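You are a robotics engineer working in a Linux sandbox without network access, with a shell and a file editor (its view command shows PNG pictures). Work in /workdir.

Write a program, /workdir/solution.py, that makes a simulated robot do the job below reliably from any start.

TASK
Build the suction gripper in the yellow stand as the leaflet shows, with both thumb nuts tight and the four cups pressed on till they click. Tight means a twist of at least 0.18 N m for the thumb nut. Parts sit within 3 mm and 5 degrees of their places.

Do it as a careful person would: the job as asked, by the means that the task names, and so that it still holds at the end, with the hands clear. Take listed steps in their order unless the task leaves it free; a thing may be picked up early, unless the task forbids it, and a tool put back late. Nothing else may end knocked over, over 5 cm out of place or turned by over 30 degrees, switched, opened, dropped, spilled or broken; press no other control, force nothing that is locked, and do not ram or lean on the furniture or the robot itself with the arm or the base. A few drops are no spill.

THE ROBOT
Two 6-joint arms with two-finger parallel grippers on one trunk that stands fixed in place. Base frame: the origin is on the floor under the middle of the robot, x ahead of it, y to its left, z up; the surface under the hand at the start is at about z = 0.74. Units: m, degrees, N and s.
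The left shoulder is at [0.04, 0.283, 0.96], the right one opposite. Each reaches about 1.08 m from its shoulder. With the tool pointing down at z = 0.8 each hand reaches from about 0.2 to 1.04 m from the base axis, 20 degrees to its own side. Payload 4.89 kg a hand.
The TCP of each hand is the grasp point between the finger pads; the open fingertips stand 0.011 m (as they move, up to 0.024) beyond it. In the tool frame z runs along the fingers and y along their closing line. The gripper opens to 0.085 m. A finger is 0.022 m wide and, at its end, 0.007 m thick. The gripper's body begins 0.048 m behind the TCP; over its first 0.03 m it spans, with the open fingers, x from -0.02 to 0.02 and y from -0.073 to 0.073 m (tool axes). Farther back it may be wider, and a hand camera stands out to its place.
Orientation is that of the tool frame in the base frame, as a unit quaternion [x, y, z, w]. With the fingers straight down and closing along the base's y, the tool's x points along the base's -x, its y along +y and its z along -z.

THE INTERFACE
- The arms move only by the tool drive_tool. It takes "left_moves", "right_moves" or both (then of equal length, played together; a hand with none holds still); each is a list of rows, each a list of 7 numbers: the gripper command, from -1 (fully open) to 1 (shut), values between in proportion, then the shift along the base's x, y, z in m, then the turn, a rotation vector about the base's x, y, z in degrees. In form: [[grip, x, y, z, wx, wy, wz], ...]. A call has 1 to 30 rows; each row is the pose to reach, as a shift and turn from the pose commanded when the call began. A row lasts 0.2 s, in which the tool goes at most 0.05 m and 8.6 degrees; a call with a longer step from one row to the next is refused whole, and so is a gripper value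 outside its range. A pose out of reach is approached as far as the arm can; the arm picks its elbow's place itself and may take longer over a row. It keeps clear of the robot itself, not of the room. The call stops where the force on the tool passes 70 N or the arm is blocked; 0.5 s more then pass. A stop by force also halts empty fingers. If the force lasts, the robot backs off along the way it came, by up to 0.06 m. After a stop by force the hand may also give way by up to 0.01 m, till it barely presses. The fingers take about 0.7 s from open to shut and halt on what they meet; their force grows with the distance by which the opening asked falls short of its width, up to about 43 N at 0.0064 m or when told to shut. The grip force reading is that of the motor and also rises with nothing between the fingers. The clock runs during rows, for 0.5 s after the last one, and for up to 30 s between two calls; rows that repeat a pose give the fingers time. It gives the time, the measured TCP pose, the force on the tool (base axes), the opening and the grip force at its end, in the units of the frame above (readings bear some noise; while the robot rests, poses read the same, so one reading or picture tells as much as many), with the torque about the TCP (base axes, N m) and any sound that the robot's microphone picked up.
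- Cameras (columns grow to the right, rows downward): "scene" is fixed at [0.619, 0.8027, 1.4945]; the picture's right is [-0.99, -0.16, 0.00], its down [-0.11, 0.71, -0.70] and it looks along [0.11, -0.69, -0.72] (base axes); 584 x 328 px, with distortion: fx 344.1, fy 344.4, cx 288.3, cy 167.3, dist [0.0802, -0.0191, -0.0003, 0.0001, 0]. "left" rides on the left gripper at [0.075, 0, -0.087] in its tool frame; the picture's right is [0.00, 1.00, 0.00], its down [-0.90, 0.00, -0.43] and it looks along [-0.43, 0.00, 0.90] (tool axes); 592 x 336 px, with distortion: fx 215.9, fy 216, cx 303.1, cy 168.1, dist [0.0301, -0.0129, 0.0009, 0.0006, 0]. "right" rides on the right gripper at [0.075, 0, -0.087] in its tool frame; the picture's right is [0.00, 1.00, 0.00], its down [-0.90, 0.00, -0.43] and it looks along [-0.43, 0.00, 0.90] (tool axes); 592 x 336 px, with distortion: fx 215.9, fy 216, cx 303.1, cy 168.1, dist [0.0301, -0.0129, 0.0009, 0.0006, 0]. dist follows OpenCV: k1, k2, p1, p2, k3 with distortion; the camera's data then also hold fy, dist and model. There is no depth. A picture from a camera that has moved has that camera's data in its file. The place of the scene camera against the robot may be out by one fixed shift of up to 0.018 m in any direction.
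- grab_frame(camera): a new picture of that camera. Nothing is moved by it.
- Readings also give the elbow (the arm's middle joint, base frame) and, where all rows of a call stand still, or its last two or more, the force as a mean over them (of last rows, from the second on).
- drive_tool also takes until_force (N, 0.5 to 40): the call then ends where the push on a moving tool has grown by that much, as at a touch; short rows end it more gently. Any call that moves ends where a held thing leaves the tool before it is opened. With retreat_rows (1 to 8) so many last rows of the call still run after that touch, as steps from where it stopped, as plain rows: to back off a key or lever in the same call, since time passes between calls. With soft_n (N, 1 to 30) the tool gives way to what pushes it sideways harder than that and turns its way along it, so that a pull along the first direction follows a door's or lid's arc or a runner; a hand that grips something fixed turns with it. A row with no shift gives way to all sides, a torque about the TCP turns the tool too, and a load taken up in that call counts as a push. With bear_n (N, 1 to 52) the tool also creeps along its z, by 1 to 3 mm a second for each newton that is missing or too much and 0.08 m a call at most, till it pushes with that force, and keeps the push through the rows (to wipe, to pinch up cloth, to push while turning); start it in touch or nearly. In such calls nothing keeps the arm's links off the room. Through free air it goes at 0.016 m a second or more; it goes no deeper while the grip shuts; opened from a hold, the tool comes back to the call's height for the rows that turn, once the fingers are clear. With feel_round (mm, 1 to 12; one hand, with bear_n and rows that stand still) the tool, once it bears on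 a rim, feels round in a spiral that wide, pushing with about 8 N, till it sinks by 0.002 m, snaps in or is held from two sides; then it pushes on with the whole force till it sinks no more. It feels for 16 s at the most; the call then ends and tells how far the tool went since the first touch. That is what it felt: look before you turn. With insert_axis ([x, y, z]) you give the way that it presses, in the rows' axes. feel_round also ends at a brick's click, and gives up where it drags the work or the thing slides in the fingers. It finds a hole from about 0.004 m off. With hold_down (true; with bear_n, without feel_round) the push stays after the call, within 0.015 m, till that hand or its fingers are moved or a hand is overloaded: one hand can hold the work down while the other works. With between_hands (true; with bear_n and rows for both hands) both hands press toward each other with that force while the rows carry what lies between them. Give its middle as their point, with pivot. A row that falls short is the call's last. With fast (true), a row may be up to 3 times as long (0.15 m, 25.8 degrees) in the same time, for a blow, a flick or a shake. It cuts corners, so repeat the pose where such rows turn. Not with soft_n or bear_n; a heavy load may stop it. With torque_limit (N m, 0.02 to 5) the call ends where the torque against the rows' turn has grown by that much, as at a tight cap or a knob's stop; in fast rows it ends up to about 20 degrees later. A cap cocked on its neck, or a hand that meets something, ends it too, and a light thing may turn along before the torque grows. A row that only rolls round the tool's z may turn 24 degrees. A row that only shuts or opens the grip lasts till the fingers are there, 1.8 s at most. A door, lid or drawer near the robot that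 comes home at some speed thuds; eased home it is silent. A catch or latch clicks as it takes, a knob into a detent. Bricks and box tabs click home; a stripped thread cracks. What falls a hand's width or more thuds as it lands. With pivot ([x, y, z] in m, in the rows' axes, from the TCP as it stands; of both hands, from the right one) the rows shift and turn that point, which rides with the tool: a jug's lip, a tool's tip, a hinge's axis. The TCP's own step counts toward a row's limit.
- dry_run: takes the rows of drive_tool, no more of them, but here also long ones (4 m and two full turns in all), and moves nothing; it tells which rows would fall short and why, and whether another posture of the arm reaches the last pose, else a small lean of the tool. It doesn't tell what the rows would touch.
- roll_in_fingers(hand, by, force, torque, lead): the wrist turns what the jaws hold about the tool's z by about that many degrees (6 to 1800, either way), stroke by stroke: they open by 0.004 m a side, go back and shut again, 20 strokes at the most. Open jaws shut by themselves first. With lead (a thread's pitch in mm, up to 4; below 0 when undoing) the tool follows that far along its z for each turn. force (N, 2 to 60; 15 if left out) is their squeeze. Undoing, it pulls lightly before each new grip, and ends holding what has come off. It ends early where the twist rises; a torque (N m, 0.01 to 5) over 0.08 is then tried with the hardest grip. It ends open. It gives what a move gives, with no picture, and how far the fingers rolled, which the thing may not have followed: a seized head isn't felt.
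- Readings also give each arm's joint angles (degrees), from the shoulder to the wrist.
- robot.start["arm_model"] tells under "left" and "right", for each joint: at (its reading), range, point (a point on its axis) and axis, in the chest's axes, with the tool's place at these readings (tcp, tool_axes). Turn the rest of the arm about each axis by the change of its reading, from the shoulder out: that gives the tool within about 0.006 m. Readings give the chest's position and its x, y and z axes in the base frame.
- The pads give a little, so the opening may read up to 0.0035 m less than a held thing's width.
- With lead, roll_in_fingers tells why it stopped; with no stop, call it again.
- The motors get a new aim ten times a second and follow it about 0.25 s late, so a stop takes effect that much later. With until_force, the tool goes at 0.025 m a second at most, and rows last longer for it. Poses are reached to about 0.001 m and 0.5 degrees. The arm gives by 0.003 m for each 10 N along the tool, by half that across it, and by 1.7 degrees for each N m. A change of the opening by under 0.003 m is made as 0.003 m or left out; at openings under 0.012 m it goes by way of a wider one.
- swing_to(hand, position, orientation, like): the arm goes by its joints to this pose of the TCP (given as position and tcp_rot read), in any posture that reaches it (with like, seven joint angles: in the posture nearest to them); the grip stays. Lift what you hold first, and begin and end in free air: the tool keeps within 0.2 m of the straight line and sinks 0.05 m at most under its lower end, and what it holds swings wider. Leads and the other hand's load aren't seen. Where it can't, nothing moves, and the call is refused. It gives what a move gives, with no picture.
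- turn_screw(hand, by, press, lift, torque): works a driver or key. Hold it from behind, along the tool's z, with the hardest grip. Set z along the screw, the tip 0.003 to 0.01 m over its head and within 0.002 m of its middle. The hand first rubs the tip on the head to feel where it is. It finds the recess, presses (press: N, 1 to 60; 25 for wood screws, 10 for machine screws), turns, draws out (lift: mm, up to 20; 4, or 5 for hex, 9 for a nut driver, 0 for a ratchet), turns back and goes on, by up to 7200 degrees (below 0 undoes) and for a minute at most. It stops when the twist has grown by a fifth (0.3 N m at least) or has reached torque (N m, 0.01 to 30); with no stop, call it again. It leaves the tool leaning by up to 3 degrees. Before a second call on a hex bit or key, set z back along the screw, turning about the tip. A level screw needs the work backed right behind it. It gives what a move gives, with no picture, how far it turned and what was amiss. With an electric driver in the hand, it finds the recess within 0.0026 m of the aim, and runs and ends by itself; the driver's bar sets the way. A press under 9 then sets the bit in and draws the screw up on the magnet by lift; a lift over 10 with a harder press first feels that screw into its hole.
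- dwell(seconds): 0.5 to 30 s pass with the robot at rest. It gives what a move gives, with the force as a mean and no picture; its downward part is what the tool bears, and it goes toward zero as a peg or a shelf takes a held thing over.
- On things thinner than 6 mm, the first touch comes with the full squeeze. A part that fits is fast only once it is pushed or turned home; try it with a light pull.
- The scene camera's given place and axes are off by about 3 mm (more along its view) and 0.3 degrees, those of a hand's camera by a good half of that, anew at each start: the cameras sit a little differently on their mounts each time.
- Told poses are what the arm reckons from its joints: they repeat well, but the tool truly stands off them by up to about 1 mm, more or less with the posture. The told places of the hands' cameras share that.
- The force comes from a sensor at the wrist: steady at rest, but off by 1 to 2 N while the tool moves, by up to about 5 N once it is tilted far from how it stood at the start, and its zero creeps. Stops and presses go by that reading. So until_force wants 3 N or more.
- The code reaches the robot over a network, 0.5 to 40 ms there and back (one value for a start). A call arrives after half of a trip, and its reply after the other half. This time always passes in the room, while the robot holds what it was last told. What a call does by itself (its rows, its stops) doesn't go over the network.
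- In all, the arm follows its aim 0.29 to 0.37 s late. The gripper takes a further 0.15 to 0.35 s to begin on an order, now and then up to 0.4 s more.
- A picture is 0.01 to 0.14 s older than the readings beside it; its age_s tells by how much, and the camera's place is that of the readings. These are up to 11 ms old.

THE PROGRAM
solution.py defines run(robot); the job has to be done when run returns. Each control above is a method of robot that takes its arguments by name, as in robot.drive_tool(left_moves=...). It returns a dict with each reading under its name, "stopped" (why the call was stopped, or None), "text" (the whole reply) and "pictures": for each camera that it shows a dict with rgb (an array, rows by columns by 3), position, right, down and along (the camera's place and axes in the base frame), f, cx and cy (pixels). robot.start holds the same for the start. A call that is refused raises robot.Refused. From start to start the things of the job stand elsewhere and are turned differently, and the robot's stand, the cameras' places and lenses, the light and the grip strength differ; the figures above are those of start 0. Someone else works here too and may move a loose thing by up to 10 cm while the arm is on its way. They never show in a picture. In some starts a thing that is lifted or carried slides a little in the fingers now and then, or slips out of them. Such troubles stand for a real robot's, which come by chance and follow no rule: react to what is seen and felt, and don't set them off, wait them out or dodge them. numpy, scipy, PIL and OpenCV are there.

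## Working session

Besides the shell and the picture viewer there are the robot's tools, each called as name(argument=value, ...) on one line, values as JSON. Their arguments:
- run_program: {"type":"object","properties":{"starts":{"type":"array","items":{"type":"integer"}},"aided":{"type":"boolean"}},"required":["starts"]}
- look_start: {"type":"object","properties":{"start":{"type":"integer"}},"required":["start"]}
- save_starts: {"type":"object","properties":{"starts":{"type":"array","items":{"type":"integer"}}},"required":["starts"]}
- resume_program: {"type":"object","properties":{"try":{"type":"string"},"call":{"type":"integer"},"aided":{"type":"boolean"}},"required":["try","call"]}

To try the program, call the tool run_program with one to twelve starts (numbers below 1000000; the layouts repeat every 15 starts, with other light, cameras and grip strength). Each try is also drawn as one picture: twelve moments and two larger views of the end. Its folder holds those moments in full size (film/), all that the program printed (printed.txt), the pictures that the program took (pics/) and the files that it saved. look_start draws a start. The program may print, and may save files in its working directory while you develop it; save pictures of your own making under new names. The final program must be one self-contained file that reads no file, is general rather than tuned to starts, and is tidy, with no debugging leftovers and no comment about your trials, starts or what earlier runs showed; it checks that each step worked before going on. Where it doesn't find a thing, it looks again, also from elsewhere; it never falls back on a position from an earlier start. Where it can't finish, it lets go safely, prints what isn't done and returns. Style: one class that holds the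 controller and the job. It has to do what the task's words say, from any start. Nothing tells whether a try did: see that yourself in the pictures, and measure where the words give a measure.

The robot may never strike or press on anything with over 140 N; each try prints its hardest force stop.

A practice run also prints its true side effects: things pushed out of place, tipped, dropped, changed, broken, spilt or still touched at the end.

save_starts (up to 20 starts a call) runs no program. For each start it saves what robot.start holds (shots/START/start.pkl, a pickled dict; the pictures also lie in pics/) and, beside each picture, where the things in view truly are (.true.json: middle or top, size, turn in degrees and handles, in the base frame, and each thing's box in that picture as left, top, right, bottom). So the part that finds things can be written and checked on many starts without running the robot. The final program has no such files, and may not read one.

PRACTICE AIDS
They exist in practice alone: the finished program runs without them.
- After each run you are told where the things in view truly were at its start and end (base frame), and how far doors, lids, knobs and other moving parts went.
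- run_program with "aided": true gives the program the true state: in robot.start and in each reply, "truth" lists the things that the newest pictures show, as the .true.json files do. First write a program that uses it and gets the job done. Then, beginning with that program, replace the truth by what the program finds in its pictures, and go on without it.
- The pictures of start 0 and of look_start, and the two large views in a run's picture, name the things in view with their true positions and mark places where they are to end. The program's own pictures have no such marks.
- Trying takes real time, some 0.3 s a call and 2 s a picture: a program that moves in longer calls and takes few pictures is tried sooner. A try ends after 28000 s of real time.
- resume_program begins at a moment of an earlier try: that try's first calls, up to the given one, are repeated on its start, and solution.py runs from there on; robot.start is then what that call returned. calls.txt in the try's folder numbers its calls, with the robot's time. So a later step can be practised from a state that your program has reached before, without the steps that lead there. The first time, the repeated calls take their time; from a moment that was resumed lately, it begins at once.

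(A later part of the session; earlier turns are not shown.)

View /workdir/pics/a.png

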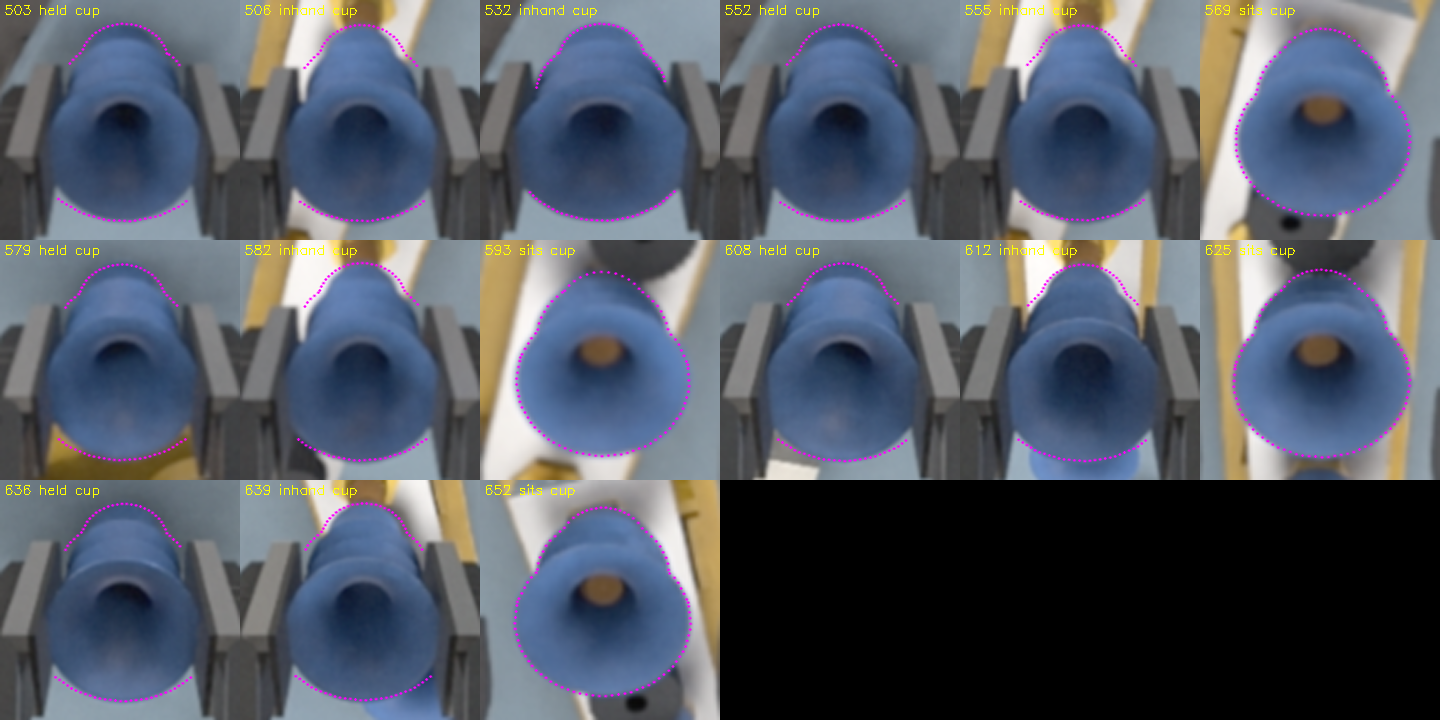

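```bash
cd /workdir && ls && cat mk.sh && wc -l src/*.py && cat src/p1_geometry.py
```

```text
__pycache__
col.py
cols.pkl
data.py
e1.py
e2.py
e3.py
e4.py
e5.py
e6.py
e7.py
e8.py
e9.py
geo.py
last.sh
lg.sh
lib.py
mk.sh
mounts.pkl
obs.pkl
ov.py
pics
runs
sheet.py
shots
sm.py
solution.py
src
src_old1
start0
t1.py
t10.py
t11.py
t12.py
t13.py
t14.py
t15.py
t16.py
t17.py
t18.py
t19.py
t2.py
t20.py
t21.py
t22.py
t23.py
t24.py
t25.py
t26.py
t3.py
t4.py
t5.py
t6.py
t7.py
t8.py
t9.py
truth.py
v1.py
v2.py
worlds.pkl
x1.py
xlib.py
ylib.py
#!/bin/sh
# mk.sh final | mk.sh QUICK(0/1) [test file]
cd /workdir
if [ "$1" = final ]; then cat src/p[1-4]*.py | grep -v '#dbg$' > solution.py
else (cat src/p[1-4]*.py; echo "QUICK=$1"; cat src/dev.py $2) > solution.py; fi
python3 -m py_compile solution.py && wc -l solution.py
   32 src/dev.py
  192 src/p1_geometry.py
  383 src/p2_vision.py
  252 src/p3_planning.py
  423 src/p4_builder.py
 1282 total
"""Builds the four-cup suction gripper in the yellow stand, in the leaflet's order.

The hand cameras find the parts by colour and fit a model of each to its outline.  Every part is
then brought to its place by one loop: look, grasp, carry, look again, feel it in, check.  A part
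that was moved, has slid in the fingers or has fallen is found again, stood up and taken anew.
Lengths are in metres, angles in degrees, poses are 4 x 4 matrices in the base frame.
"""
from functools import lru_cache
from types import SimpleNamespace as Record

import cv2
import numpy as np
from scipy.ndimage import binary_fill_holes, maximum_filter1d
from scipy.spatial.transform import Rotation

MM = 0.001
TABLE = 0.74
UP = np.array([0.0, 0.0, 1.0])
SIDE = {"left": 1, "right": -1}
OPEN = 85 * MM


# ---------------------------------------------------------------- poses

def pose(position=(0, 0, 0), turn=(0, 0, 0)):
    """A pose from a position and a rotation vector."""
    result = np.eye(4)
    result[:3, :3] = cv2.Rodrigues(np.radians(np.array(turn, float)))[0]
    result[:3, 3] = position
    return result


def apply(frame, points):
    return np.asarray(points, float) @ frame[:3, :3].T + frame[:3, 3]


def inverse(frame):
    return np.linalg.inv(frame)


def shifted(frame, shift):
    return pose(shift) @ frame


def raised(frame, height):
    return shifted(frame, height * UP)


def turn_between(start, end):
    """The rotation vector, in base axes, that takes one pose's axes to the other's."""
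    return Rotation.from_matrix(end[:3, :3] @ start[:3, :3].T).as_rotvec(degrees=True)


def heading(frame):
    return np.degrees(np.arctan2(frame[1, 0], frame[0, 0]))


def lean(frame):
    return np.degrees(np.arccos(np.clip(frame[2, 2], -1, 1)))


def apart(first, second):
    """The level distance between two poses."""
    return np.linalg.norm(first[:2, 3] - second[:2, 3])


def wrapped(angle):
    return (angle + 180) % 360 - 180


def tool_pose(position, yaw=0.0, tilt=0.0):
    """Fingers down, leaning by tilt towards yaw, with the camera on the side they lean away from."""
    return pose(position, (0, 0, yaw)) @ pose(turn=(0, 180 - tilt, 0))


# ---------------------------------------------------------------- shapes (given in mm)

def box(x, y, z):
    return MM * np.array([(a, b, c) for a in x for b in y for c in z], float)


def ring(radius, z, x=0.0, count=20):
    angles = np.linspace(0, 2 * np.pi, count, endpoint=False)
    radius = radius * (1 + np.pi ** 2 / count ** 2 / 3)
    return MM * np.c_[x + radius * np.cos(angles), radius * np.sin(angles), np.full(count, z)]


def lathe(*profile, x=0.0):
    """The convex solid through these (height, radius) rings."""
    return np.vstack([ring(radius, z, x) for z, radius in profile])


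def tip_reach(width):
    """How far the fingertips stand beyond the TCP at this opening."""
    return -0.03285 + np.sqrt(0.05715 ** 2 - (width / 2 - 0.0055) ** 2)


def finger_solids(width):
    """The gripper in the tool frame as convex solids: both fingers with their links, and the palm."""
    y, z = width / MM / 2, tip_reach(width) / MM
    finger = [box((-11, 11), (y, y + 7.5), (z - 38, z)),
              np.vstack([box((-8, 8), (y + 7, y + 10), [z - 2]), box((-8, 8), (y + 7, y + 16), (z - 42, z - 16))]),
              box((-14, 14), (y + 3, y + 31), (z - 57, z - 39)),
              np.vstack([box((-20, 20), (y + 2, y + 14), (z - 51, z - 39)), box((-20, 20), (6, 19), (-83, -71))]),
              np.vstack([box((-14, 14), (y + 19, y + 31), (z - 57, z - 45)), box((-14, 14), (y / 4 + 44, y / 4 + 60), (-93, -70))])]
    return finger + [solid * (1, -1, 1) for solid in finger] + [box((-20, 20), (-24, 24), (-85, -52))]


def circle_marks(radius, z, x=0.0, y=0.0, count=28):
    """A circle's points on an upward face, each with the direction across the edge."""
    angles = np.linspace(0, 2 * np.pi, count, endpoint=False)
    across = np.c_[np.cos(angles), np.sin(angles), np.zeros(count)]
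    return np.c_[MM * (radius * across + (x, y, z)), across]


def shape(name, solids, marks=(), key=0, handles=()):
    """A thing as (colour, convex solid) pairs, with the rims of its holes; it is sought by the key solid's colour."""
    colours, solids = zip(*solids)
    corners = np.vstack(solids)
    size = np.abs(corners[:, :2]).max(axis=0)
    return Record(name=name, colours=colours, solids=solids, marks=np.vstack([np.zeros((0, 6)), *marks]), key=key,
                  handles=handles, height=corners[:, 2].max(), size=size, round=size[0] < 1.1 * size[1])


def handle(width, floor, squeeze=7, x=0, spins=range(0, 360, 15)):
    """A place to grip: its width, the fingertips' least height, and the turns about its axis that suit it."""
    return Record(width=width * MM, floor=floor * MM, squeeze=squeeze * MM, x=x * MM, spins=spins)


def upper_part(kind, height):
    """What shows of a shape that is sunk in this deep."""
    solids = [(c, np.maximum(s, (-1, -1, height))) for c, s in zip(kind.colours, kind.solids) if s[:, 2].max() > height + MM]
    return shape(kind.name, solids, [kind.marks], key=max(kind.key - len(kind.solids) + len(solids), 0))


def hexagon(flats, z, x):
    angles = np.radians(np.arange(30, 360, 60))
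    return MM * np.array([(x + flats / 3 ** 0.5 * np.cos(a), flats / 3 ** 0.5 * np.sin(a), b) for a in angles for b in z])


STUDS, NIPPLES, ACROSS, ALONG = (-68, 68), (-102, -34, 34, 102), (0, 180), (90, 270)
CRADLE = [box((55, 90), (-28, 28), (8, 12)), np.vstack([box((86, 90), (-34, 34), [12]), box((90, 94), (-34, 34), [34])]),
          *[np.vstack([box((55, 86), (24, 28), [12]), box((55, 86), (27, 32), [32])]) * (1, side, 1) for side in (1, -1)]]
STAND = shape("stand", [("yellow", box((-124.5, 124.5), (-42, 42), (0, 8)))]
              + [("yellow", solid * (end, 1, 1)) for solid in CRADLE for end in (1, -1)],
              [circle_marks(5, 8.5, x, y, 14) for x in (-111, 111) for y in (-28.5, 28.5)])
BLOCK = shape("parts block", [("white", box((-87, 87), (-57, 57), (4, 18)))])
REST = shape("gasket rest", [("bronze", box((-70, 70), (-14, 14), (0, 14)))]
             + [("bronze", box(ends, (-34, 34), (0, 14))) for ends in ((-61, -47), (47, 61))])
BORES = [(0, 10.3), (-34, 8.3), (34, 8.3)]
HOUSING = shape("housing", [("dark", box((-85, 85), (-23, 23), (10, 40)))]
                + [("white", lathe((62, 2.9), (73, 2.9), (74, 2), x=x)) for x in STUDS],
                [circle_marks(radius, 40, x) for x, radius in BORES],
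                handles=[handle(46, 18, spins=ACROSS)] + [handle(6, 43, squeeze=4.5, x=x, spins=ALONG) for x in STUDS])
GASKET = shape("gasket", [("red", box((-85, 85), (-23, 23), (0, 4)))],
               [circle_marks(radius, 3.5, x) for x, radius in BORES] + [circle_marks(3.2, 3.5, x, count=14) for x in STUDS],
               handles=[handle(46, -5, squeeze=3.5, spins=ACROSS)])
BAR = shape("cup bar", [("white", box((-122, 122), (-23, 23), [18]))]
            + [("yellow", hexagon(23, (18, 21.6), x)) for x in NIPPLES]
            + [("yellow", lathe((21.6, 7.5), (31, 7.5), (32.5, 6.5), x=x)) for x in NIPPLES],
            [circle_marks(3.4, 18, x, count=14) for x in STUDS] + [circle_marks(4.6, 32.5, x, count=20) for x in NIPPLES], key=1,
            handles=[handle(46, 4, spins=ACROSS)] + [handle(15, 23, x=x, spins=ALONG) for x in NIPPLES[1:3]])
SILENCER = shape("silencer", [("cream", lathe((0, 9), (1, 10), (37.7, 10), (38.7, 9)))], handles=[handle(20, 27)])
CARTRIDGE = shape("cartridge", [("dull", lathe((0, 5), (2.8, 7.6), (24, 7.6))), ("green", lathe((24, 7.6), (37.2, 7.6), (38.2, 6.6)))],
                  key=1, handles=[handle(16, 27)])
NUT = shape("thumb nut", [("dark", lathe((0, 6.9), (0.7, 7.6), (15.5, 7.6))), ("dark", lathe((15.5, 12.6), (27.5, 12.6)))],
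            key=1, handles=[handle(26, 17)])
STRAINER = shape("strainer", [("yellow", lathe((0, 2.4), (1, 3.4), (8.4, 3.4))), ("bronze", lathe((8.4, 5.9), (18.6, 5.9), (21.3, 3.2)))],
                 key=1, handles=[handle(13, 10)])
CUP = shape("cup", [("blue", lathe((0, 12.8), (12, 12.8))), ("blue", lathe((12, 13), (17.3, 17.1), (22, 13))),
                    ("blue", lathe((22, 13), (26.8, 17.1), (31, 13))), ("blue", lathe((31, 13), (39.2, 19.7), (39.7, 19.7)))],
            key=2, handles=[handle(40, 14, squeeze=12)])


def step(kind, host, places, seat, entry, force, tilt, sunk=0, slack=2.5):
    """A line of the leaflet.  The part's foot goes to these places along its host and to the height seat in it,
    where it is hidden up to sunk.  It first meets something when entry higher, and is pressed with force to within
    slack of its seat; the tool may lean by tilt meanwhile."""
    return Record(kind=kind, host=host, seats=[pose((x * MM, 0, seat * MM)) for x in places], entry=entry * MM,
                  force=force, tilt=tilt, showing=upper_part(kind, sunk * MM), slack=slack * MM)


LEAFLET = [
    step(HOUSING, STAND, [0], 12, 22, 8, 20),
    step(SILENCER, HOUSING, [0], 16, 24, 6, 20, sunk=24),
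    step(CARTRIDGE, HOUSING, (-34, 34), 16, 24, 6, 20, sunk=24),
    step(GASKET, HOUSING, [0], 40, 34, 4, 0, slack=7),
    step(BAR, GASKET, [0], 4, 30, 8, 10),
    step(NUT, BAR, STUDS, 18, 12, 5, 0, slack=8),
    step(STRAINER, BAR, NIPPLES, 24, 9, 4, 20, sunk=8.4),
    step(CUP, BAR, NIPPLES, 23, 23, 20, 20),
]
```

```bash
cd /workdir && cat src/p2_vision.py
```

```text
# ---------------------------------------------------------------- pictures

# Bounds on log(red / green), log(blue / green) and log(green), each taken against the table's colour.
COLOURS = {
    "table": ((-0.08, 0.08), (-0.07, 0.07), (-1.0, 0.5)),
    "blue": ((-9, -0.07), (0.19, 9), (-9, 0.5)),
    "green": ((-9, -0.25), (-9, -0.3), (-1.5, 9)),
    "red": ((0.7, 9), (-0.85, -0.3), (-1.5, 9)),
    "yellow": ((0.12, 0.62), (-9, -0.75), (-1.6, 9)),
    "bronze": ((0.42, 0.75), (-1.1, -0.5), (-1.4, 0.1)),
    "cream": ((0.12, 0.36), (-0.58, -0.25), (-0.7, 9)),
    "white": ((0.08, 0.3), (-0.24, -0.04), (-0.55, 9)),
    "dark": ((-0.1, 0.5), (-0.35, 0.15), (-9, -0.85)),
    "dull": ((0.1, 0.95), (-0.5, 0.05), (-9, -0.45)),
}


CAMERA_AXES = np.array([(0, 1, 0), (-0.9028, 0, -0.43), (-0.43, 0, 0.9028)])
CAMERA_PLACE = MM * np.array([75, 0, -87])


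def make_view(picture, tcp, width, mount):
    """A picture freed of its distortion, taken from the mount's place in the tool frame, with the fingers masked."""
    matrix = np.array([[picture["f"], 0, picture["cx"]], [0, picture.get("fy", picture["f"]), picture["cy"]], [0, 0, 1]])
    size = picture["rgb"].shape[1::-1]
    maps = cv2.initUndistortRectifyMap(matrix, np.array(picture.get("dist", [0] * 5), float), None, matrix, size, cv2.CV_32FC1)
    rgb = cv2.remap(np.float32(picture["rgb"]), *maps, cv2.INTER_CUBIC, borderMode=cv2.BORDER_REPLICATE)
    u, _, vt = np.linalg.svd(np.array([picture["right"], picture["down"], picture["along"]], float))
    axes, tool = u @ vt, pose(tcp)
    tool[:3, :3] = axes.T @ CAMERA_AXES
    view = Record(rgb=np.maximum(cv2.GaussianBlur(rgb, (0, 0), 0.6), 0) + 2, axes=axes, matrix=matrix, tool=tool,
                  place=apply(tool, mount), maps={}, logs=None)
    view.frame = (maps[0] > 2) & (maps[0] < size[0] - 3) & (maps[1] > 2) & (maps[1] < size[1] - 3)
    view.open = view.frame & ~silhouette(view, finger_solids(width), tool, 2)
    return view


def project(view, points):
    local = (np.asarray(points) - view.place) @ view.axes.T
    return (local / np.maximum(local[..., 2:], 0.005)) @ view.matrix[:2].T


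def sample(image, pixels):
    """The image's values at these pixels; zero outside it."""
    flat = np.float32(np.clip(pixels, -9, 9999)).reshape(-1, 2)
    padded = np.resize(flat, (-(-len(flat) // 1024), 1024, 2)) if len(flat) else np.zeros((1, 1024, 2), np.float32)
    values = cv2.remap(np.asarray(image, np.float32), padded, None, cv2.INTER_LINEAR)
    return values.reshape((-1,) + image.shape[2:])[:len(flat)].reshape(pixels.shape[:-1] + image.shape[2:])


def silhouette(view, solids, frame, margin=0):
    mask = np.zeros(view.rgb.shape[:2], np.uint8)
    for solid in solids:
        pixels = np.clip(project(view, apply(frame, solid)), -3e4, 3e4)
        cv2.fillConvexPoly(mask, cv2.convexHull(np.int32(np.round(pixels * 8))), 1, shift=3)
    return grown(mask, margin)


def grown(mask, margin):
    kernel = cv2.getStructuringElement(cv2.MORPH_ELLIPSE, (2 * abs(margin) + 1,) * 2)
    return (cv2.dilate if margin > 0 else cv2.erode)(np.uint8(mask), kernel) > 0


def table_colour(views):
    """The commonest colour that these views show on the table's plane in front of the robot."""
    spots = np.array([(x, y, TABLE) for x in np.arange(0.64, 1.02, 0.006) for y in np.arange(-0.2, 0.5, 0.006)])
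    seen = np.vstack([sample(v.rgb, project(v, spots))[sample(v.open, project(v, spots)) > 0.9] for v in views])
    tints = np.log(seen[:, ::2] / seen[:, 1:2])
    tint = np.median(tints, axis=0)
    return np.median(seen[np.linalg.norm(tints - tint, axis=1) < 0.08], axis=0)


def balance(view, table):
    """Puts the view's colours in terms of the table's, whatever the light and the exposure."""
    rgb = view.rgb / np.float32(table)
    tints = np.log(rgb[..., ::2] / rgb[..., 1:2])
    bare = (np.abs(tints).max(axis=2) < 0.05) & view.open
    view.rgb = rgb / (np.percentile(rgb[bare, 1], 60) if bare.sum() > 2000 else 1.0)
    view.logs = np.dstack([tints, np.log(view.rgb[..., 1])])


def colour_map(view, *names):
    """How surely each pixel has one of these colours, from 0 to 1."""
    if names not in view.maps:
        bounds = [np.float32(COLOURS[name]) for name in names]
        softness = np.float32([0.06, 0.06, 0.2])
        depth = [(np.minimum(view.logs - b[:, 0], b[:, 1] - view.logs) / softness).min(axis=2) for b in bounds]
        view.maps[names] = np.clip(0.5 + np.max(depth, axis=0), 0, 1)
    return view.maps[names]


# ---------------------------------------------------------------- fitting a shape to its outline

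def outline(view, kind, frame):
    """Points of the shape that make its outline in the view, with the way out and the length each stands for.
    A solid's edge also counts where it is seen against a solid of another colour."""
    hulls, found = [], []
    for number, solid in enumerate(kind.solids):
        corners = apply(frame, solid)
        pixels = project(view, corners)
        order = cv2.convexHull(np.float32(pixels), returnPoints=False).ravel()
        start, end = order, np.roll(order, -1)
        edge = pixels[end] - pixels[start]
        length = np.maximum(np.linalg.norm(edge, axis=1), 1e-6)
        normal = edge[:, ::-1] * (1, -1) / length[:, None]
        hulls.append((normal, (normal * pixels[start]).sum(axis=1)))
        counts = np.clip(np.ceil(length / 2.5), 1, 60).astype(int)
        index = np.repeat(np.arange(len(order)), counts)
        part = (np.arange(len(index)) - (np.cumsum(counts) - counts)[index] + 0.5) / counts[index]
        points = corners[start[index]] + part[:, None] * (corners[end] - corners[start])[index]
        found.append(np.c_[points, normal[index], np.minimum(length / counts, 4)[index], np.full(len(index), number)])
    found = np.vstack(found)
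    pixels = project(view, found[:, :3])
    within = np.array([(pixels @ normal.T - offset).max(axis=1) < -0.15 for normal, offset in hulls])
    levels, colours = np.array([solid[:, 2].mean() for solid in kind.solids]), np.array(kind.colours)
    gaps = np.abs(levels - apply(inverse(frame), view.place)[2])
    hides = (gaps[:, None] < gaps) | (colours[:, None] == colours)
    return found[~np.any(within & hides[:, found[:, 6].astype(int)], axis=0), :6]


def marked_edges(view, kind, frame):
    """The rims of the shape's holes, in the form of outline()."""
    points, across = apply(frame, kind.marks[:, :3]), kind.marks[:, 3:] @ frame[:3, :3].T
    along = project(view, points + MM * np.cross(frame[:3, 2], across)) - project(view, points)
    normal = along[:, ::-1] * (1, -1) / np.maximum(np.linalg.norm(along, axis=1, keepdims=True), 1e-9)
    return np.c_[points, normal, np.full(len(points), 2.0)]


def edge_offsets(view, kind, edges, reach, by_colour):
    """How far out along its normal each edge point finds the picture's edge, and how clearly."""
    steps = np.arange(-reach - 2, reach + 2.1, 0.5)
    lines = project(view, edges[:, :3])[:, None] + steps[:, None] * edges[:, None, 3:5]
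    if by_colour:
        inside = np.array([sample(colour_map(view, *names), lines) for names in (sorted(set(kind.colours)), [kind.colours[kind.key]])])
        strength = (inside[..., :-8] + inside[..., 2:-6] - inside[..., 6:-2] - inside[..., 8:]).max(axis=0) / 2
    else:
        rgb = sample(view.rgb, lines)
        bright = rgb.mean(axis=2, keepdims=True)
        look = np.dstack([rgb / (bright + 0.15), bright * (1.2 if "dark" in kind.colours or "white" in kind.colours else 0.3)])
        strength = np.linalg.norm(look[:, 5:-3] - look[:, 3:-5], axis=2) * 4
    free = sample(view.open, lines) > 0.9
    strength = strength * (free[:, :-8] & free[:, 8:])
    best = np.argmax(strength * (1 - 0.3 * np.abs(steps[4:-4]) / reach), axis=1)
    inner = np.clip(best, 1, strength.shape[1] - 2)
    before, peak, after = (strength[np.arange(len(best)), inner + k] for k in (-1, 0, 1))
    offset = steps[4:-4][inner] + 0.25 * np.clip((before - after) / np.minimum(before - 2 * peak + after, -1e-6), -2, 2)
    return offset, np.clip((peak - 0.1) / 0.4, 0, 1) * (best == inner) * (np.minimum(before, after) > 0)


def freedom(shift=(0, 0, 0), turn=(0, 0, 0), axes=np.eye(3)):
    """The ways in which a fit may move a pose: their expected sizes in mm and degrees along these axes."""
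    ways = np.zeros((6, 6))
    ways[:3, :3], ways[3:, 3:] = axes * np.multiply(shift, MM), axes * np.radians(turn)
    return ways[:, np.any(ways, axis=0)]


def fit(views, kind, start, ways, reaches=(8, 5, 3)):
    """Moves the pose until the shape's outline lies on the pictures' edges: first by colour, then by contrast."""
    centre = middle(kind, start)
    amounts, frame = np.zeros(ways.shape[1] + 2), start
    for reach, by_colour in [(r, True) for r in reaches] + [(2.5, False), (2, False), (1.5, False)]:
        rows, offsets, weights = [], [], []
        for view in views:
            edges = outline(view, kind, frame)
            rims = marked_edges(view, kind, frame)[:0 if by_colour else None]
            swelling = np.repeat(np.diag([1.0 if by_colour else 0.25, 0.5]), [len(edges), len(rims)], axis=0)
            edges = np.vstack([edges, rims])
            offset, clarity = edge_offsets(view, kind, edges, reach, by_colour)
            local = (edges[:, :3] - view.place) @ view.axes.T
            depth = np.maximum(local[:, 2:], 0.02)
            pull = np.c_[edges[:, 3:5], -(edges[:, 3:5] * local[:, :2]).sum(axis=1, keepdims=True) / depth]
            pull = pull @ view.axes * view.matrix[0, 0] / depth
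            arms = edges[:, :3] - middle(kind, frame)
            rows.append(np.c_[np.c_[pull, np.cross(arms, pull)] @ ways, swelling])
            offsets.append(offset)
            weights.append(clarity * edges[:, 5])
        rows, offsets, weights = np.vstack(rows), np.concatenate(offsets), np.concatenate(weights)
        amounts[-2:] = 0
        step, noise = np.zeros_like(amounts), (3.0 if by_colour else 1.0)
        for spread in np.geomspace(reach, reach / 4, 4):
            trust = weights / (1 + ((offsets - rows @ step) / spread) ** 2) ** 2 / noise ** 2
            step = np.linalg.solve(rows.T @ (rows * trust[:, None]) + np.eye(len(step)), rows.T @ (trust * offsets) - amounts)
        amounts += step
        twist = ways @ amounts[:-2]
        frame = pose(centre + twist[:3], np.degrees(twist[3:])) @ shifted(start, -centre)
    return frame


def likeness(views, kind, frame):
    """How well the views bear out this pose, from 0 to 1: its colours inside, others outside, an edge between."""
    scores, weights = [], []
    for view in views:
        if kind.round and sample(view.frame, project(view, middle(kind, frame)[None]))[0] < 0.5:
            continue
        whole = np.zeros_like(view.open)
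        inside = np.zeros(whole.shape, np.float32)
        for colour, solid in sorted(zip(kind.colours, kind.solids),
                                    key=lambda pair: -np.linalg.norm(apply(frame, pair[1].mean(axis=0)) - view.place)):
            mask = silhouette(view, [solid], frame)
            inside[mask] = colour_map(view, colour)[mask]
            whole |= mask
        core, fringe = grown(whole, -1) & view.open, grown(whole, 4) & ~grown(whole, 1) & view.open
        if core.sum() < 12 or (whole & view.open).sum() < (0.5 if kind.round else 0.2) * whole.sum():
            continue
        edges = outline(view, kind, frame)
        offset, clarity = edge_offsets(view, kind, edges, 2, False)
        shown = edges[:, 5] * (sample(view.open, project(view, edges[:, :3])) > 0.9)
        sharp = (np.sqrt(clarity) * np.exp(-(offset / 1.2) ** 2)) @ shown / (shown.sum() + 1e-9)
        outside = colour_map(view, kind.colours[kind.key])[fringe].mean() if fringe.any() else 1.0
        scores.append(inside[core].mean() * (1 - outside) * sharp)
        weights.append(np.sqrt(core.sum()))
    return np.average(scores, weights=weights) if scores else 0.0


def masked(view, things):
    """The view without what these things cover."""
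    free = view.open.copy()
    for thing in things:
        free &= ~silhouette(view, thing.kind.solids, thing.frame, 2)
    return Record(**{**vars(view), "open": free})


def true_mount(views, width):
    """Where the camera really sits in the tool frame, from how it sees the open pads' inner edges and tips."""
    y, z = width / MM / 2, tip_reach(width) / MM
    pad = np.vstack([box((-11, 11), (y, y + 7.3), (z - 37.5, z - 3.5)), box((-7.5, 7.5), (y, y + 7.3), [z])])
    pads = shape("pads", [("dark", pad), ("dark", pad * (1, -1, 1))])
    zones = [zone * (1, side, 1) for side in (1, -1)
             for zone in (box((-16, 16), (y - 6, y), (-22, z + 5)), box((6, 16), (y, y + 6), (z - 1, z + 5)))]
    first = views[0]
    edges = outline(first, pads, first.tool)
    edges = edges[sample(silhouette(first, zones, first.tool, 1), project(first, edges[:, :3])) > 0.5]
    brightest = np.clip(np.max([view.rgb.mean(axis=2) for view in views], axis=0), 0.4, 0.9)
    shifts = MM * np.mgrid[-10:11, -8:9, -12:13].reshape(3, -1).T
    pixels = project(first, edges[:, :3] + (shifts @ first.tool[:3, :3].T)[:, None])
    contrast = sum(np.sign(gap) * sample(brightest, pixels + gap * edges[:, 3:5]) for gap in (-3, -1, 1, 3))
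    errors = []
    for view in views:
        frame = view.tool @ pose(shifts[np.argmax(contrast.mean(axis=1))])
        inner = Record(**{**vars(view), "open": silhouette(view, zones, frame, 4)})
        errors.append((inverse(view.tool) @ fit([inner], pads, frame, freedom((3, 3, 3)), ()))[:3, 3])
    return CAMERA_PLACE - np.median(errors, axis=0)


# ---------------------------------------------------------------- finding things

CELL = 2.5 * MM
WORK_AREA = ((0.56, 1.16), (-0.56, 0.80))


def grid_of(area):
    return np.stack(np.meshgrid(*[np.arange(*span, CELL) for span in area], indexing="ij"), axis=-1)


CELLS = grid_of(WORK_AREA)


def cell_of(points):
    """The index of the cell under each point."""
    index = np.int32((np.asarray(points)[..., :2] - CELLS[0, 0]) / CELL + 0.5)
    return np.clip(index[..., 0], 0, CELLS.shape[0] - 1), np.clip(index[..., 1], 0, CELLS.shape[1] - 1)


def evidence(views, colour, cells, z):
    """The share of the views that show this colour at each cell of a level plane."""
    points = np.dstack([cells, np.broadcast_to(z, cells.shape[:2])])
    total, weight = 0.0, 1.0
    for view in views:
        pixels = project(view, points)
        trust = sample(view.open, pixels) / ((points - view.place) ** 2).sum(axis=2)
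        total, weight = total + trust * sample(colour_map(view, colour), pixels), weight + trust
    return np.float32(total / weight)


def table_top(views):
    """The cells of the table, with the things that stand free on it."""
    bare = grown(grown(evidence(views, "table", CELLS, TABLE) > 0.25, -1), 1)
    _, labels, stats, _ = cv2.connectedComponentsWithStats(np.uint8(bare), connectivity=4)
    top = np.pad(labels == 1 + np.argmax(stats[1:, cv2.CC_STAT_AREA]), 20)
    return binary_fill_holes(grown(grown(top, 16), -16))[20:-20, 20:-20]


def within(place, radius):
    return np.linalg.norm(CELLS - place[:2], axis=2) < radius


def candidates(views, kind, allowed, base, level):
    """Upright poses on the base heights at which the kind's telling colour, at this level over them, lies in
    the right pattern; best first."""
    solids = kind.solids[1:5] if kind is BAR else [kind.solids[kind.key]]
    base = np.broadcast_to(base, allowed.shape)
    shown = evidence(views, kind.colours[kind.key], CELLS, base + level)
    half = int(np.linalg.norm(kind.size) / CELL) + 6
    yaws = [0] if kind.round else np.arange(0, 180, 4)
    fits = []
    for yaw in yaws:
        mask = np.zeros((2 * half + 1,) * 2, np.uint8)
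        for solid in solids:
            corners = apply(pose(turn=(0, 0, yaw)), solid)[:, 1::-1] / CELL + half
            cv2.fillConvexPoly(mask, cv2.convexHull(np.int32(np.round(corners * 8))), 1, shift=3)
        core, fringe = grown(mask, -1), grown(mask, 5) & ~grown(mask, 1)
        fits.append(cv2.filter2D(shown, -1, np.float32(core / core.sum() - fringe / fringe.sum()), borderType=cv2.BORDER_CONSTANT))
    best, turned = np.max(fits, axis=0), np.argmax(fits, axis=0)
    peaks = np.argwhere((best >= cv2.dilate(best, np.ones((7, 7)))) & (best > 0.12) & allowed)
    peaks = sorted(map(tuple, peaks), key=lambda peak: -best[peak])
    return [pose((*CELLS[peak], base[peak]), (0, 0, yaws[turned[peak]])) for peak in peaks]


def middle(kind, frame):
    return apply(frame, (0, 0, kind.height / 2))


def lowest(kind, frame):
    return apply(frame, np.vstack(kind.solids))[:, 2].min() if kind.round else frame[2, 3]


def upright(frame):
    return lean(frame) < 8


def lying(frame):
    return 45 < lean(frame) < 135


def flipped(kind, frame):
    """The pose of the shape turned end for end in the same place."""
    return frame @ pose((0, 0, kind.height), (180, 0, 0))


def is_new(kind, frame, taken):
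    return all(np.linalg.norm(middle(kind, frame) - other) > 1.5 * kind.size[1] for other in taken)


def attitudes(kind, frame):
    """The ways in which a round part may stand or lie with its key solid where it is in this upright pose."""
    key = kind.solids[kind.key].mean(axis=0)
    turns = [pose(), pose(turn=(180, 0, 0))]
    turns += [pose(turn=(0, 0, yaw)) @ pose(turn=(0, 84 if kind is CUP else 90, 0)) for yaw in range(0, 360, 30)]
    return [shifted(turn, frame[:3, 3] - (*apply(turn, key)[:2], lowest(kind, turn))) for turn in turns]


def resting_ways(kind, frame, shift, rise=0, rocking=0):
    """How a fit may move a part that rests on something: along it, round the upright, and a little up or down."""
    spin = 15 * lying(frame) if kind.round else 5
    return freedom((shift, shift, rise), (rocking, rocking, spin))


def sightings(views, kind, allowed, floors, taken, fallen):
    """(likeness, pose) of the kind's best fits on the floors, apart from the taken places, the likeliest first."""
    key = kind.solids[kind.key]
    if kind.round:
        tries = [(floors, key[:, 2].mean())] + [(floors, key[:, 0].max())] * fallen
    else:
        tries = [(TABLE + height, key[:, 2].max()) for height in ((0, 0.02, 0.05) if fallen else [REST.height * (kind is GASKET)])]
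    starts = []
    for base, level in tries:
        peaks = [start for start in candidates(views, kind, allowed, base, level) if is_new(kind, start, taken)]
        starts += peaks[:(4 if fallen else 8) if kind.round else 2]
    found = []
    for start in starts:
        showing = [view for view in views if sample(view.open, project(view, middle(kind, start)[None]))[0] > 0.5]
        showing = sorted(showing, key=lambda view: np.linalg.norm(view.place - start[:3, 3]))[:3] if kind.round and showing else views
        if kind.round:
            frames = [fit(showing, kind, frame, resting_ways(kind, frame, 10, 3), (6, 4, 3)) for frame in (attitudes(kind, start) if fallen else [start])]
        else:
            frames = [fit(showing, kind, start, resting_ways(kind, start, 10, 3 + 10 * fallen, 6 * fallen), (10, 6, 4, 3))]
        score, frame = max(((likeness(showing, kind, frame), frame) for frame in frames), key=lambda pair: pair[0])
        found.append((score, grounded(kind, frame, floors)))
    return sorted(found, key=lambda pair: -pair[0])


def grounded(kind, frame, floors):
    """The pose set exactly on the table or on the floor under it, if it is nearly there."""
    if kind is SILENCER and lean(frame) > 135:
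        frame = flipped(kind, frame)
    if not kind.round and lean(frame) < 1.5:
        frame = pose(frame[:3, 3], (0, 0, heading(frame)))
    for floor in (floors[cell_of(middle(kind, frame))], TABLE):
        if TABLE - 0.01 < lowest(kind, frame) < floor + 3 * MM and (floor == TABLE or lowest(kind, frame) > floor - 3 * MM):
            return raised(frame, floor - lowest(kind, frame))
    return frame
```

```bash
cd /workdir && cat src/p3_planning.py
```

```text
# ---------------------------------------------------------------- room for the arm

REACH = 0.809
HOVER = 45 * MM


def arm_posture(hand, tool):
    """For this pose: how far the arm stretches, its last joint's angle, the way it points, and its wrist joints."""
    shoulder = np.array([0.06, 0.42 * SIDE[hand], 0.96])
    wrist = tool[:3, 3] - 0.242 * tool[:3, 2]
    x, y, _ = wrist - shoulder
    bearing = np.arctan2(y, x) + SIDE[hand] * np.arcsin(0.134 / np.hypot(x, y))
    ahead, across = np.array([np.cos(bearing), np.sin(bearing), 0]), np.array([-np.sin(bearing), np.cos(bearing), 0])
    link = UP * (tool[:3, 2] @ ahead) - ahead * tool[2, 2]
    link /= np.linalg.norm(link)
    joints = [wrist, wrist - 0.1 * link, wrist - 0.1 * link + 0.134 * SIDE[hand] * across]
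    return Record(stretch=np.linalg.norm(joints[2] - shoulder), ahead=ahead, joints=np.array(joints),
                  roll=np.degrees(np.arctan2(-tool[:3, 1] @ link, -tool[:3, 0] @ link)))


def filled(solids, spacing=5 * MM):
    """Points along the edges and diagonals of convex solids, about this far apart."""
    points = []
    for solid in solids:
        first, second = np.triu_indices(len(solid), 1)
        for share in np.linspace(0, 1, int(np.ptp(solid, axis=0).max() / spacing) + 2):
            points.append(solid[first] + share * (solid[second] - solid[first]))
    points = np.vstack([*solids, *points])
    return points[np.unique(np.round(points / spacing), axis=0, return_index=True)[1]]


@lru_cache(maxsize=None)
def hand_points(width):
    """The hand at this opening as points in the tool frame, and the spare room that each should have."""
    fingers = finger_solids(width)
    bulk = [box((64, 96), (-18, 18), (-117, -82)), box((30, 64), (-15, 15), (-117, -97)), box((-55, -30), (-30, 30), (-140, -90))]
    groups = [filled(fingers[:2] + fingers[5:7]), filled(fingers[2:5] + fingers[7:], 10 * MM),
              np.vstack([filled(bulk, 10 * MM)] + [ring(40, z) for z in range(-95, -240, -15)])]
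    return np.vstack(groups), np.repeat([0, 4 * MM, 8 * MM], [len(group) for group in groups])


def height_map(things, ground=None):
    """The top of whatever stands on each cell."""
    heights = np.full(CELLS.shape[:2], TABLE, np.float32)
    solids = [apply(thing.frame, solid) for thing in things for solid in thing.kind.solids]
    for corners in sorted(solids, key=lambda corners: corners[:, 2].max()):
        spots = (corners[:, 1::-1] - CELLS[0, 0, ::-1]) / CELL
        cv2.fillConvexPoly(heights, cv2.convexHull(np.int32(np.round(spots * 8))), float(corners[:, 2].max()), shift=3)
    return heights if ground is None else np.maximum(heights, ground)


def distance_from(mask):
    return cv2.distanceTransform(np.uint8(~mask), cv2.DIST_L2, 5) * CELL


def surroundings(views, things, stand):
    """Guessed heights of whatever else is on the table: the broader it is, the taller.  That suits the leaflet,
    which leans back behind the stand; other big things may overhang their fronts and get a wide berth."""
    for view in views:
        view.maps[("table",)] = np.maximum(colour_map(view, "table"), view.open & ~grown(masked(view, things).open, -2))
    bare = evidence(views, "table", CELLS, TABLE) > 0.4
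    other = np.maximum.accumulate(grown(bare & table_top(views), -3), axis=0) & ~bare
    _, labels = cv2.connectedComponents(np.uint8(grown(grown(grown(other, 3), -8), 5)))
    big = sorted(set(labels[-1]) | set(labels[:, 0]) | set(labels[:, -1]), key=lambda label: distance_from(labels == label)[cell_of(stand[:3, 3])])
    big = [label for label in big if label]
    for label in big[:1]:
        other |= cv2.fillConvexPoly(np.uint8(other), cv2.convexHull(cv2.findNonZero(np.uint8(labels == label))), 1) > 0
    heights = np.minimum(3 * distance_from(~other), 0.3)
    for label in big[1:]:
        heights[distance_from((labels == label) | np.roll(labels == label, -14, axis=0) & (CELLS[..., 0] < 1)) < 38 * MM] = 0.3
    return TABLE + heights


def room_in(heights):
    """At each level over the table, each cell's distance from what reaches that level."""
    return np.array([distance_from(heights > TABLE + level * CELL + MM / 2) for level in range(50)]) - CELL / 2


def clearance(room, points, spare):
    """The least sideways gap that these points keep beyond their spare room; below zero if they touch."""
    levels = (points[:, 2] - spare - TABLE) / CELL
    if levels.min() < 0:
        return -1.0
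    return (room[(np.minimum(levels, len(room) - 1).astype(int), *cell_of(points))] - spare).min()


def rating(hand, tool, width, room):
    """How well a pose suits the arm and the room round it; None if it can't be taken from straight above."""
    arm = arm_posture(hand, tool)
    stretch = arm_posture(hand, raised(tool, HOVER)).stretch
    if stretch > REACH or abs(arm.roll) > 165:
        return None
    points, spare = hand_points(width)
    gap = min(clearance(room, apply(tool, points), spare), clearance(room, arm.joints, 0.06))
    if gap < MM:
        return None
    return 10 * np.sqrt(min(gap / (12 * MM), 1)) - abs(arm.roll) / 150 - max(stretch - 0.79, 0) * 60


# ---------------------------------------------------------------- paths

def state_of(hand, tool):
    """A tool pose as (x, y, z, yaw, tilt), with yaw wound as the arm's last joint is."""
    yaw = np.arctan2(-tool[0, 1], tool[1, 1])
    tilt = np.arctan2(tool[:2, 2] @ (np.cos(yaw), np.sin(yaw)), -tool[2, 2])
    roll = arm_posture(hand, tool).roll
    return np.array([*tool[:3, 3], roll + wrapped(np.degrees(yaw) - roll), np.degrees(tilt)])


def pose_of(state):
    return tool_pose(state[:3], *state[3:])


def between(first, second, pace):
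    """The states after the first, up to the second, in steps that one row can take."""
    change = second - first
    count = max(np.linalg.norm(change[:3]) / pace, np.linalg.norm(change[3:]) / 7.5, 1)
    return np.linspace(first, second, int(np.ceil(count)) + 1)[1:]


def route(hand, start, goal, points, heights, pace):
    """States that lift these points of the tool frame, take them over everything on the way and lower them."""
    first, last = state_of(hand, start), state_of(hand, goal)
    states = np.vstack([first, between(first, last, pace)])
    heights = cv2.dilate(heights, cv2.getStructuringElement(cv2.MORPH_ELLIPSE, (13, 13)))
    for _ in range(3):
        needed = []
        for state in states:
            arm = arm_posture(hand, pose_of(state))
            state[:3] -= arm.ahead * max(arm.stretch - REACH - 2 * MM, 0)
            placed = np.vstack([apply(pose_of(state), points), arm.joints - 0.05 * UP])
            needed.append(state[2] + (heights[cell_of(placed)] - placed[:, 2]).max() + 20 * MM)
        needed = np.maximum(maximum_filter1d(needed, 3), states[:, 2])
        states[:, 2] = np.minimum(np.maximum.accumulate(needed), np.maximum.accumulate(needed[::-1])[::-1])
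    lifted, lowered = (np.r_[end[:2], min(end[2] + HOVER, over[2]), end[3:]] for end, over in ((first, states[0]), (last, states[-1])))
    corners = [first, lifted, *states, lowered, last]
    return np.vstack([last] if np.allclose(corners, last) else
                     [between(a, b, pace) for a, b in zip(corners, corners[1:]) if not np.allclose(a, b)])


def viewpoint(hand, place, yaw, distance):
    """The tool pose, leaning no more than the reach asks, whose camera sees the place from about this far."""
    for tilt in range(0, 40, 5):
        tool = tool_pose((0, 0, 0), yaw, tilt)
        tool = shifted(tool, place - apply(tool, CAMERA_PLACE + distance * np.array([-0.35, 0, 0.94])))
        arm = arm_posture(hand, tool)
        if arm.stretch < REACH:
            break
    return shifted(tool, -arm.ahead * max(arm.stretch - REACH, 0))


# ---------------------------------------------------------------- grips

def grip_pose(grip, tilt, floor, depth):
    """The tool in the frame of a handle: the pads' lowest corner at floor, the other at most depth past the axis."""
    sine, cosine = np.sin(np.radians(abs(tilt))), np.cos(np.radians(tilt))
    past = min(MM * (22 * cosine - 11 * max(1 - abs(tilt) / 45, 0)), depth)
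    tip = (np.sign(tilt) * (past - 11 * MM * cosine), 0, floor + 11 * MM * sine)
    return tool_pose(tip, 0, tilt) @ pose((0, 0, -tip_reach(grip.width - grip.squeeze / 3)))


def grip_frames(kind, frame, grip):
    """The handle's frames in which the fingers would close level."""
    spins = grip.spins
    if lying(frame):
        spins = np.degrees(np.arctan2(frame[2, 1], frame[2, 0])) + np.array(ACROSS)
    return [frame @ pose((grip.x, 0, 0), (0, 0, spin)) for spin in spins]


def best_move(kind, frame, goals, grips, tilts, room):
    """The best way to take the part from this pose to one of the (pose, cost) goals in a single grip, or None.
    grips are (handle, floor, depth) as grip_pose takes them."""
    best = None
    for grip, floor, depth in grips:
        starts = grip_frames(kind, frame, grip)
        ends = [(end, cost) for goal, cost in goals for end in grip_frames(kind, goal, grip)]
        for hand, tilt in ((hand, tilt) for tilt in sorted(tilts, key=abs) for hand in SIDE):
            price = abs(tilt) / 8 + (5 if grip.x else 0) + (3 if depth < 1 else 0)
            if best and best.score > 20 - price:
                continue
            held = grip_pose(grip, tilt, floor, depth)
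            picks = [(rating(hand, start @ held, grip.width + 14 * MM, room), start) for start in starts]
            picks = [(score, state_of(hand, start @ held), start) for score, start in picks if score is not None]
            for end, cost in ends if picks else ():
                score = rating(hand, raised(end @ held, 3 * MM), grip.width + 8 * MM, room)
                if score is None:
                    continue
                yaw = state_of(hand, end @ held)[3]
                total, start = max(((score + other - abs(state[3] - yaw) / 150 - price - cost, start)
                                    for other, state, start in picks), key=lambda pair: pair[0])
                if not best or total > best.score:
                    best = Record(score=total, hand=hand, grip=grip, pick=start @ held, put=end @ held,
                                  held=inverse(start @ held) @ frame)
    return best


def free_spots(kind, frame, heights, top, next_place, hands):
    """Places on the table with room for the part, where one of these hands can take it from above, as goals."""
    free = distance_from((heights > TABLE + MM) | ~grown(top, -8))
    spots = CELLS[::4, ::4].reshape(-1, 2)
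    reach = np.min([np.hypot(spots[:, 0] - 0.06, spots[:, 1] - 0.42 * SIDE[hand]) for hand in hands], axis=0)
    way = np.linalg.norm(spots - frame[:2, 3], axis=1) + np.linalg.norm(spots - next_place[:2, 3], axis=1)
    goals = []
    for yaw in [0] if kind.round else heading(frame) + np.arange(-45, 46, 15):
        spine = apply(pose(turn=(0, 0, yaw)), np.linspace(-1, 1, 9)[:, None] * (kind.size[0] - kind.size[1], 0, 0))
        gap = free[cell_of(spots[:, None] + spine[:, :2])].min(axis=1) - kind.size[1]
        cost = np.where((reach < 0.89) & (gap > 12 * MM), 8 * way + 150 * np.maximum(45 * MM - gap, 0), np.inf)
        for _ in range(8 if kind.round else 3):
            choice = np.argmin(cost)
            if np.isfinite(cost[choice]):
                goals.append((pose((*spots[choice], TABLE), (0, 0, yaw)), cost[choice]))
            cost[np.linalg.norm(spots - spots[choice], axis=1) < 0.09] = np.inf
    least = min((cost for _, cost in goals), default=0)
    return [(goal, cost - least) for goal, cost in goals]


def turning_grip(kind, from_foot):
    """The grip on a round part that lets the fingers both stand it on one end and lay it down."""
    key = kind.solids[kind.key]
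    height = kind.height - key[:, 2].mean() if from_foot else key[:, 2].mean()
    return kind.handles[0], max(height - 14 * MM, 1.5 * MM), key[:, 0].max() - 1.5 * MM


def plan_move(kind, frame, heights, top, seat, step=None):
    """The move that takes the part to its seat, else one that leaves it where and how a later move can, or None."""
    room, body = room_in(heights), kind.handles[0]
    standing = upright(frame) or not kind.round
    if standing and step:
        grips = [(body, max(body.floor, TABLE + 1.2 * MM - frame[2, 3]), 1)]
        move = best_move(kind, frame, [(seat, 0)], grips, range(-step.tilt, step.tilt + 1, 10), room)
        if move:
            return Record(**vars(move), final=True)
    over_seat = tool_pose(seat[:3, 3] + (HOVER + body.floor + 27 * MM) * UP)
    hands = [hand for hand in SIDE if arm_posture(hand, over_seat).stretch < REACH] or list(SIDE)
    goals, tilts = free_spots(kind, frame, heights, top, seat, hands), range(-60, 61, 5)
    if standing:
        depths = (1, 5 * MM) if kind.round else [1]
        grips = [(grip, max(grip.floor, 1.2 * MM), depth) for grip in kind.handles for depth in depths]
        move = best_move(kind, frame, goals, grips, range(-45, 46, 5), room)
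    elif lean(frame) < 135:
        move = best_move(kind, frame, goals, [turning_grip(kind, False)], tilts, room)
    else:
        onward = [grip_pose(body, tilt, *turning_grip(kind, False)[1:]) for tilt in (-45, 45)]
        goals = [(flipped(kind, goal), cost) for spot, cost in goals for goal in attitudes(kind, spot)[2:]
                 if any(rating(hand, start @ held, body.width + 14 * MM, room)
                        for hand in SIDE for start in grip_frames(kind, goal, body) for held in onward)]
        move = best_move(kind, flipped(kind, frame), goals, [turning_grip(kind, True)], tilts, room)
        if move:
            move.held = flipped(kind, move.held)
    return move and Record(**vars(move), final=False)
```

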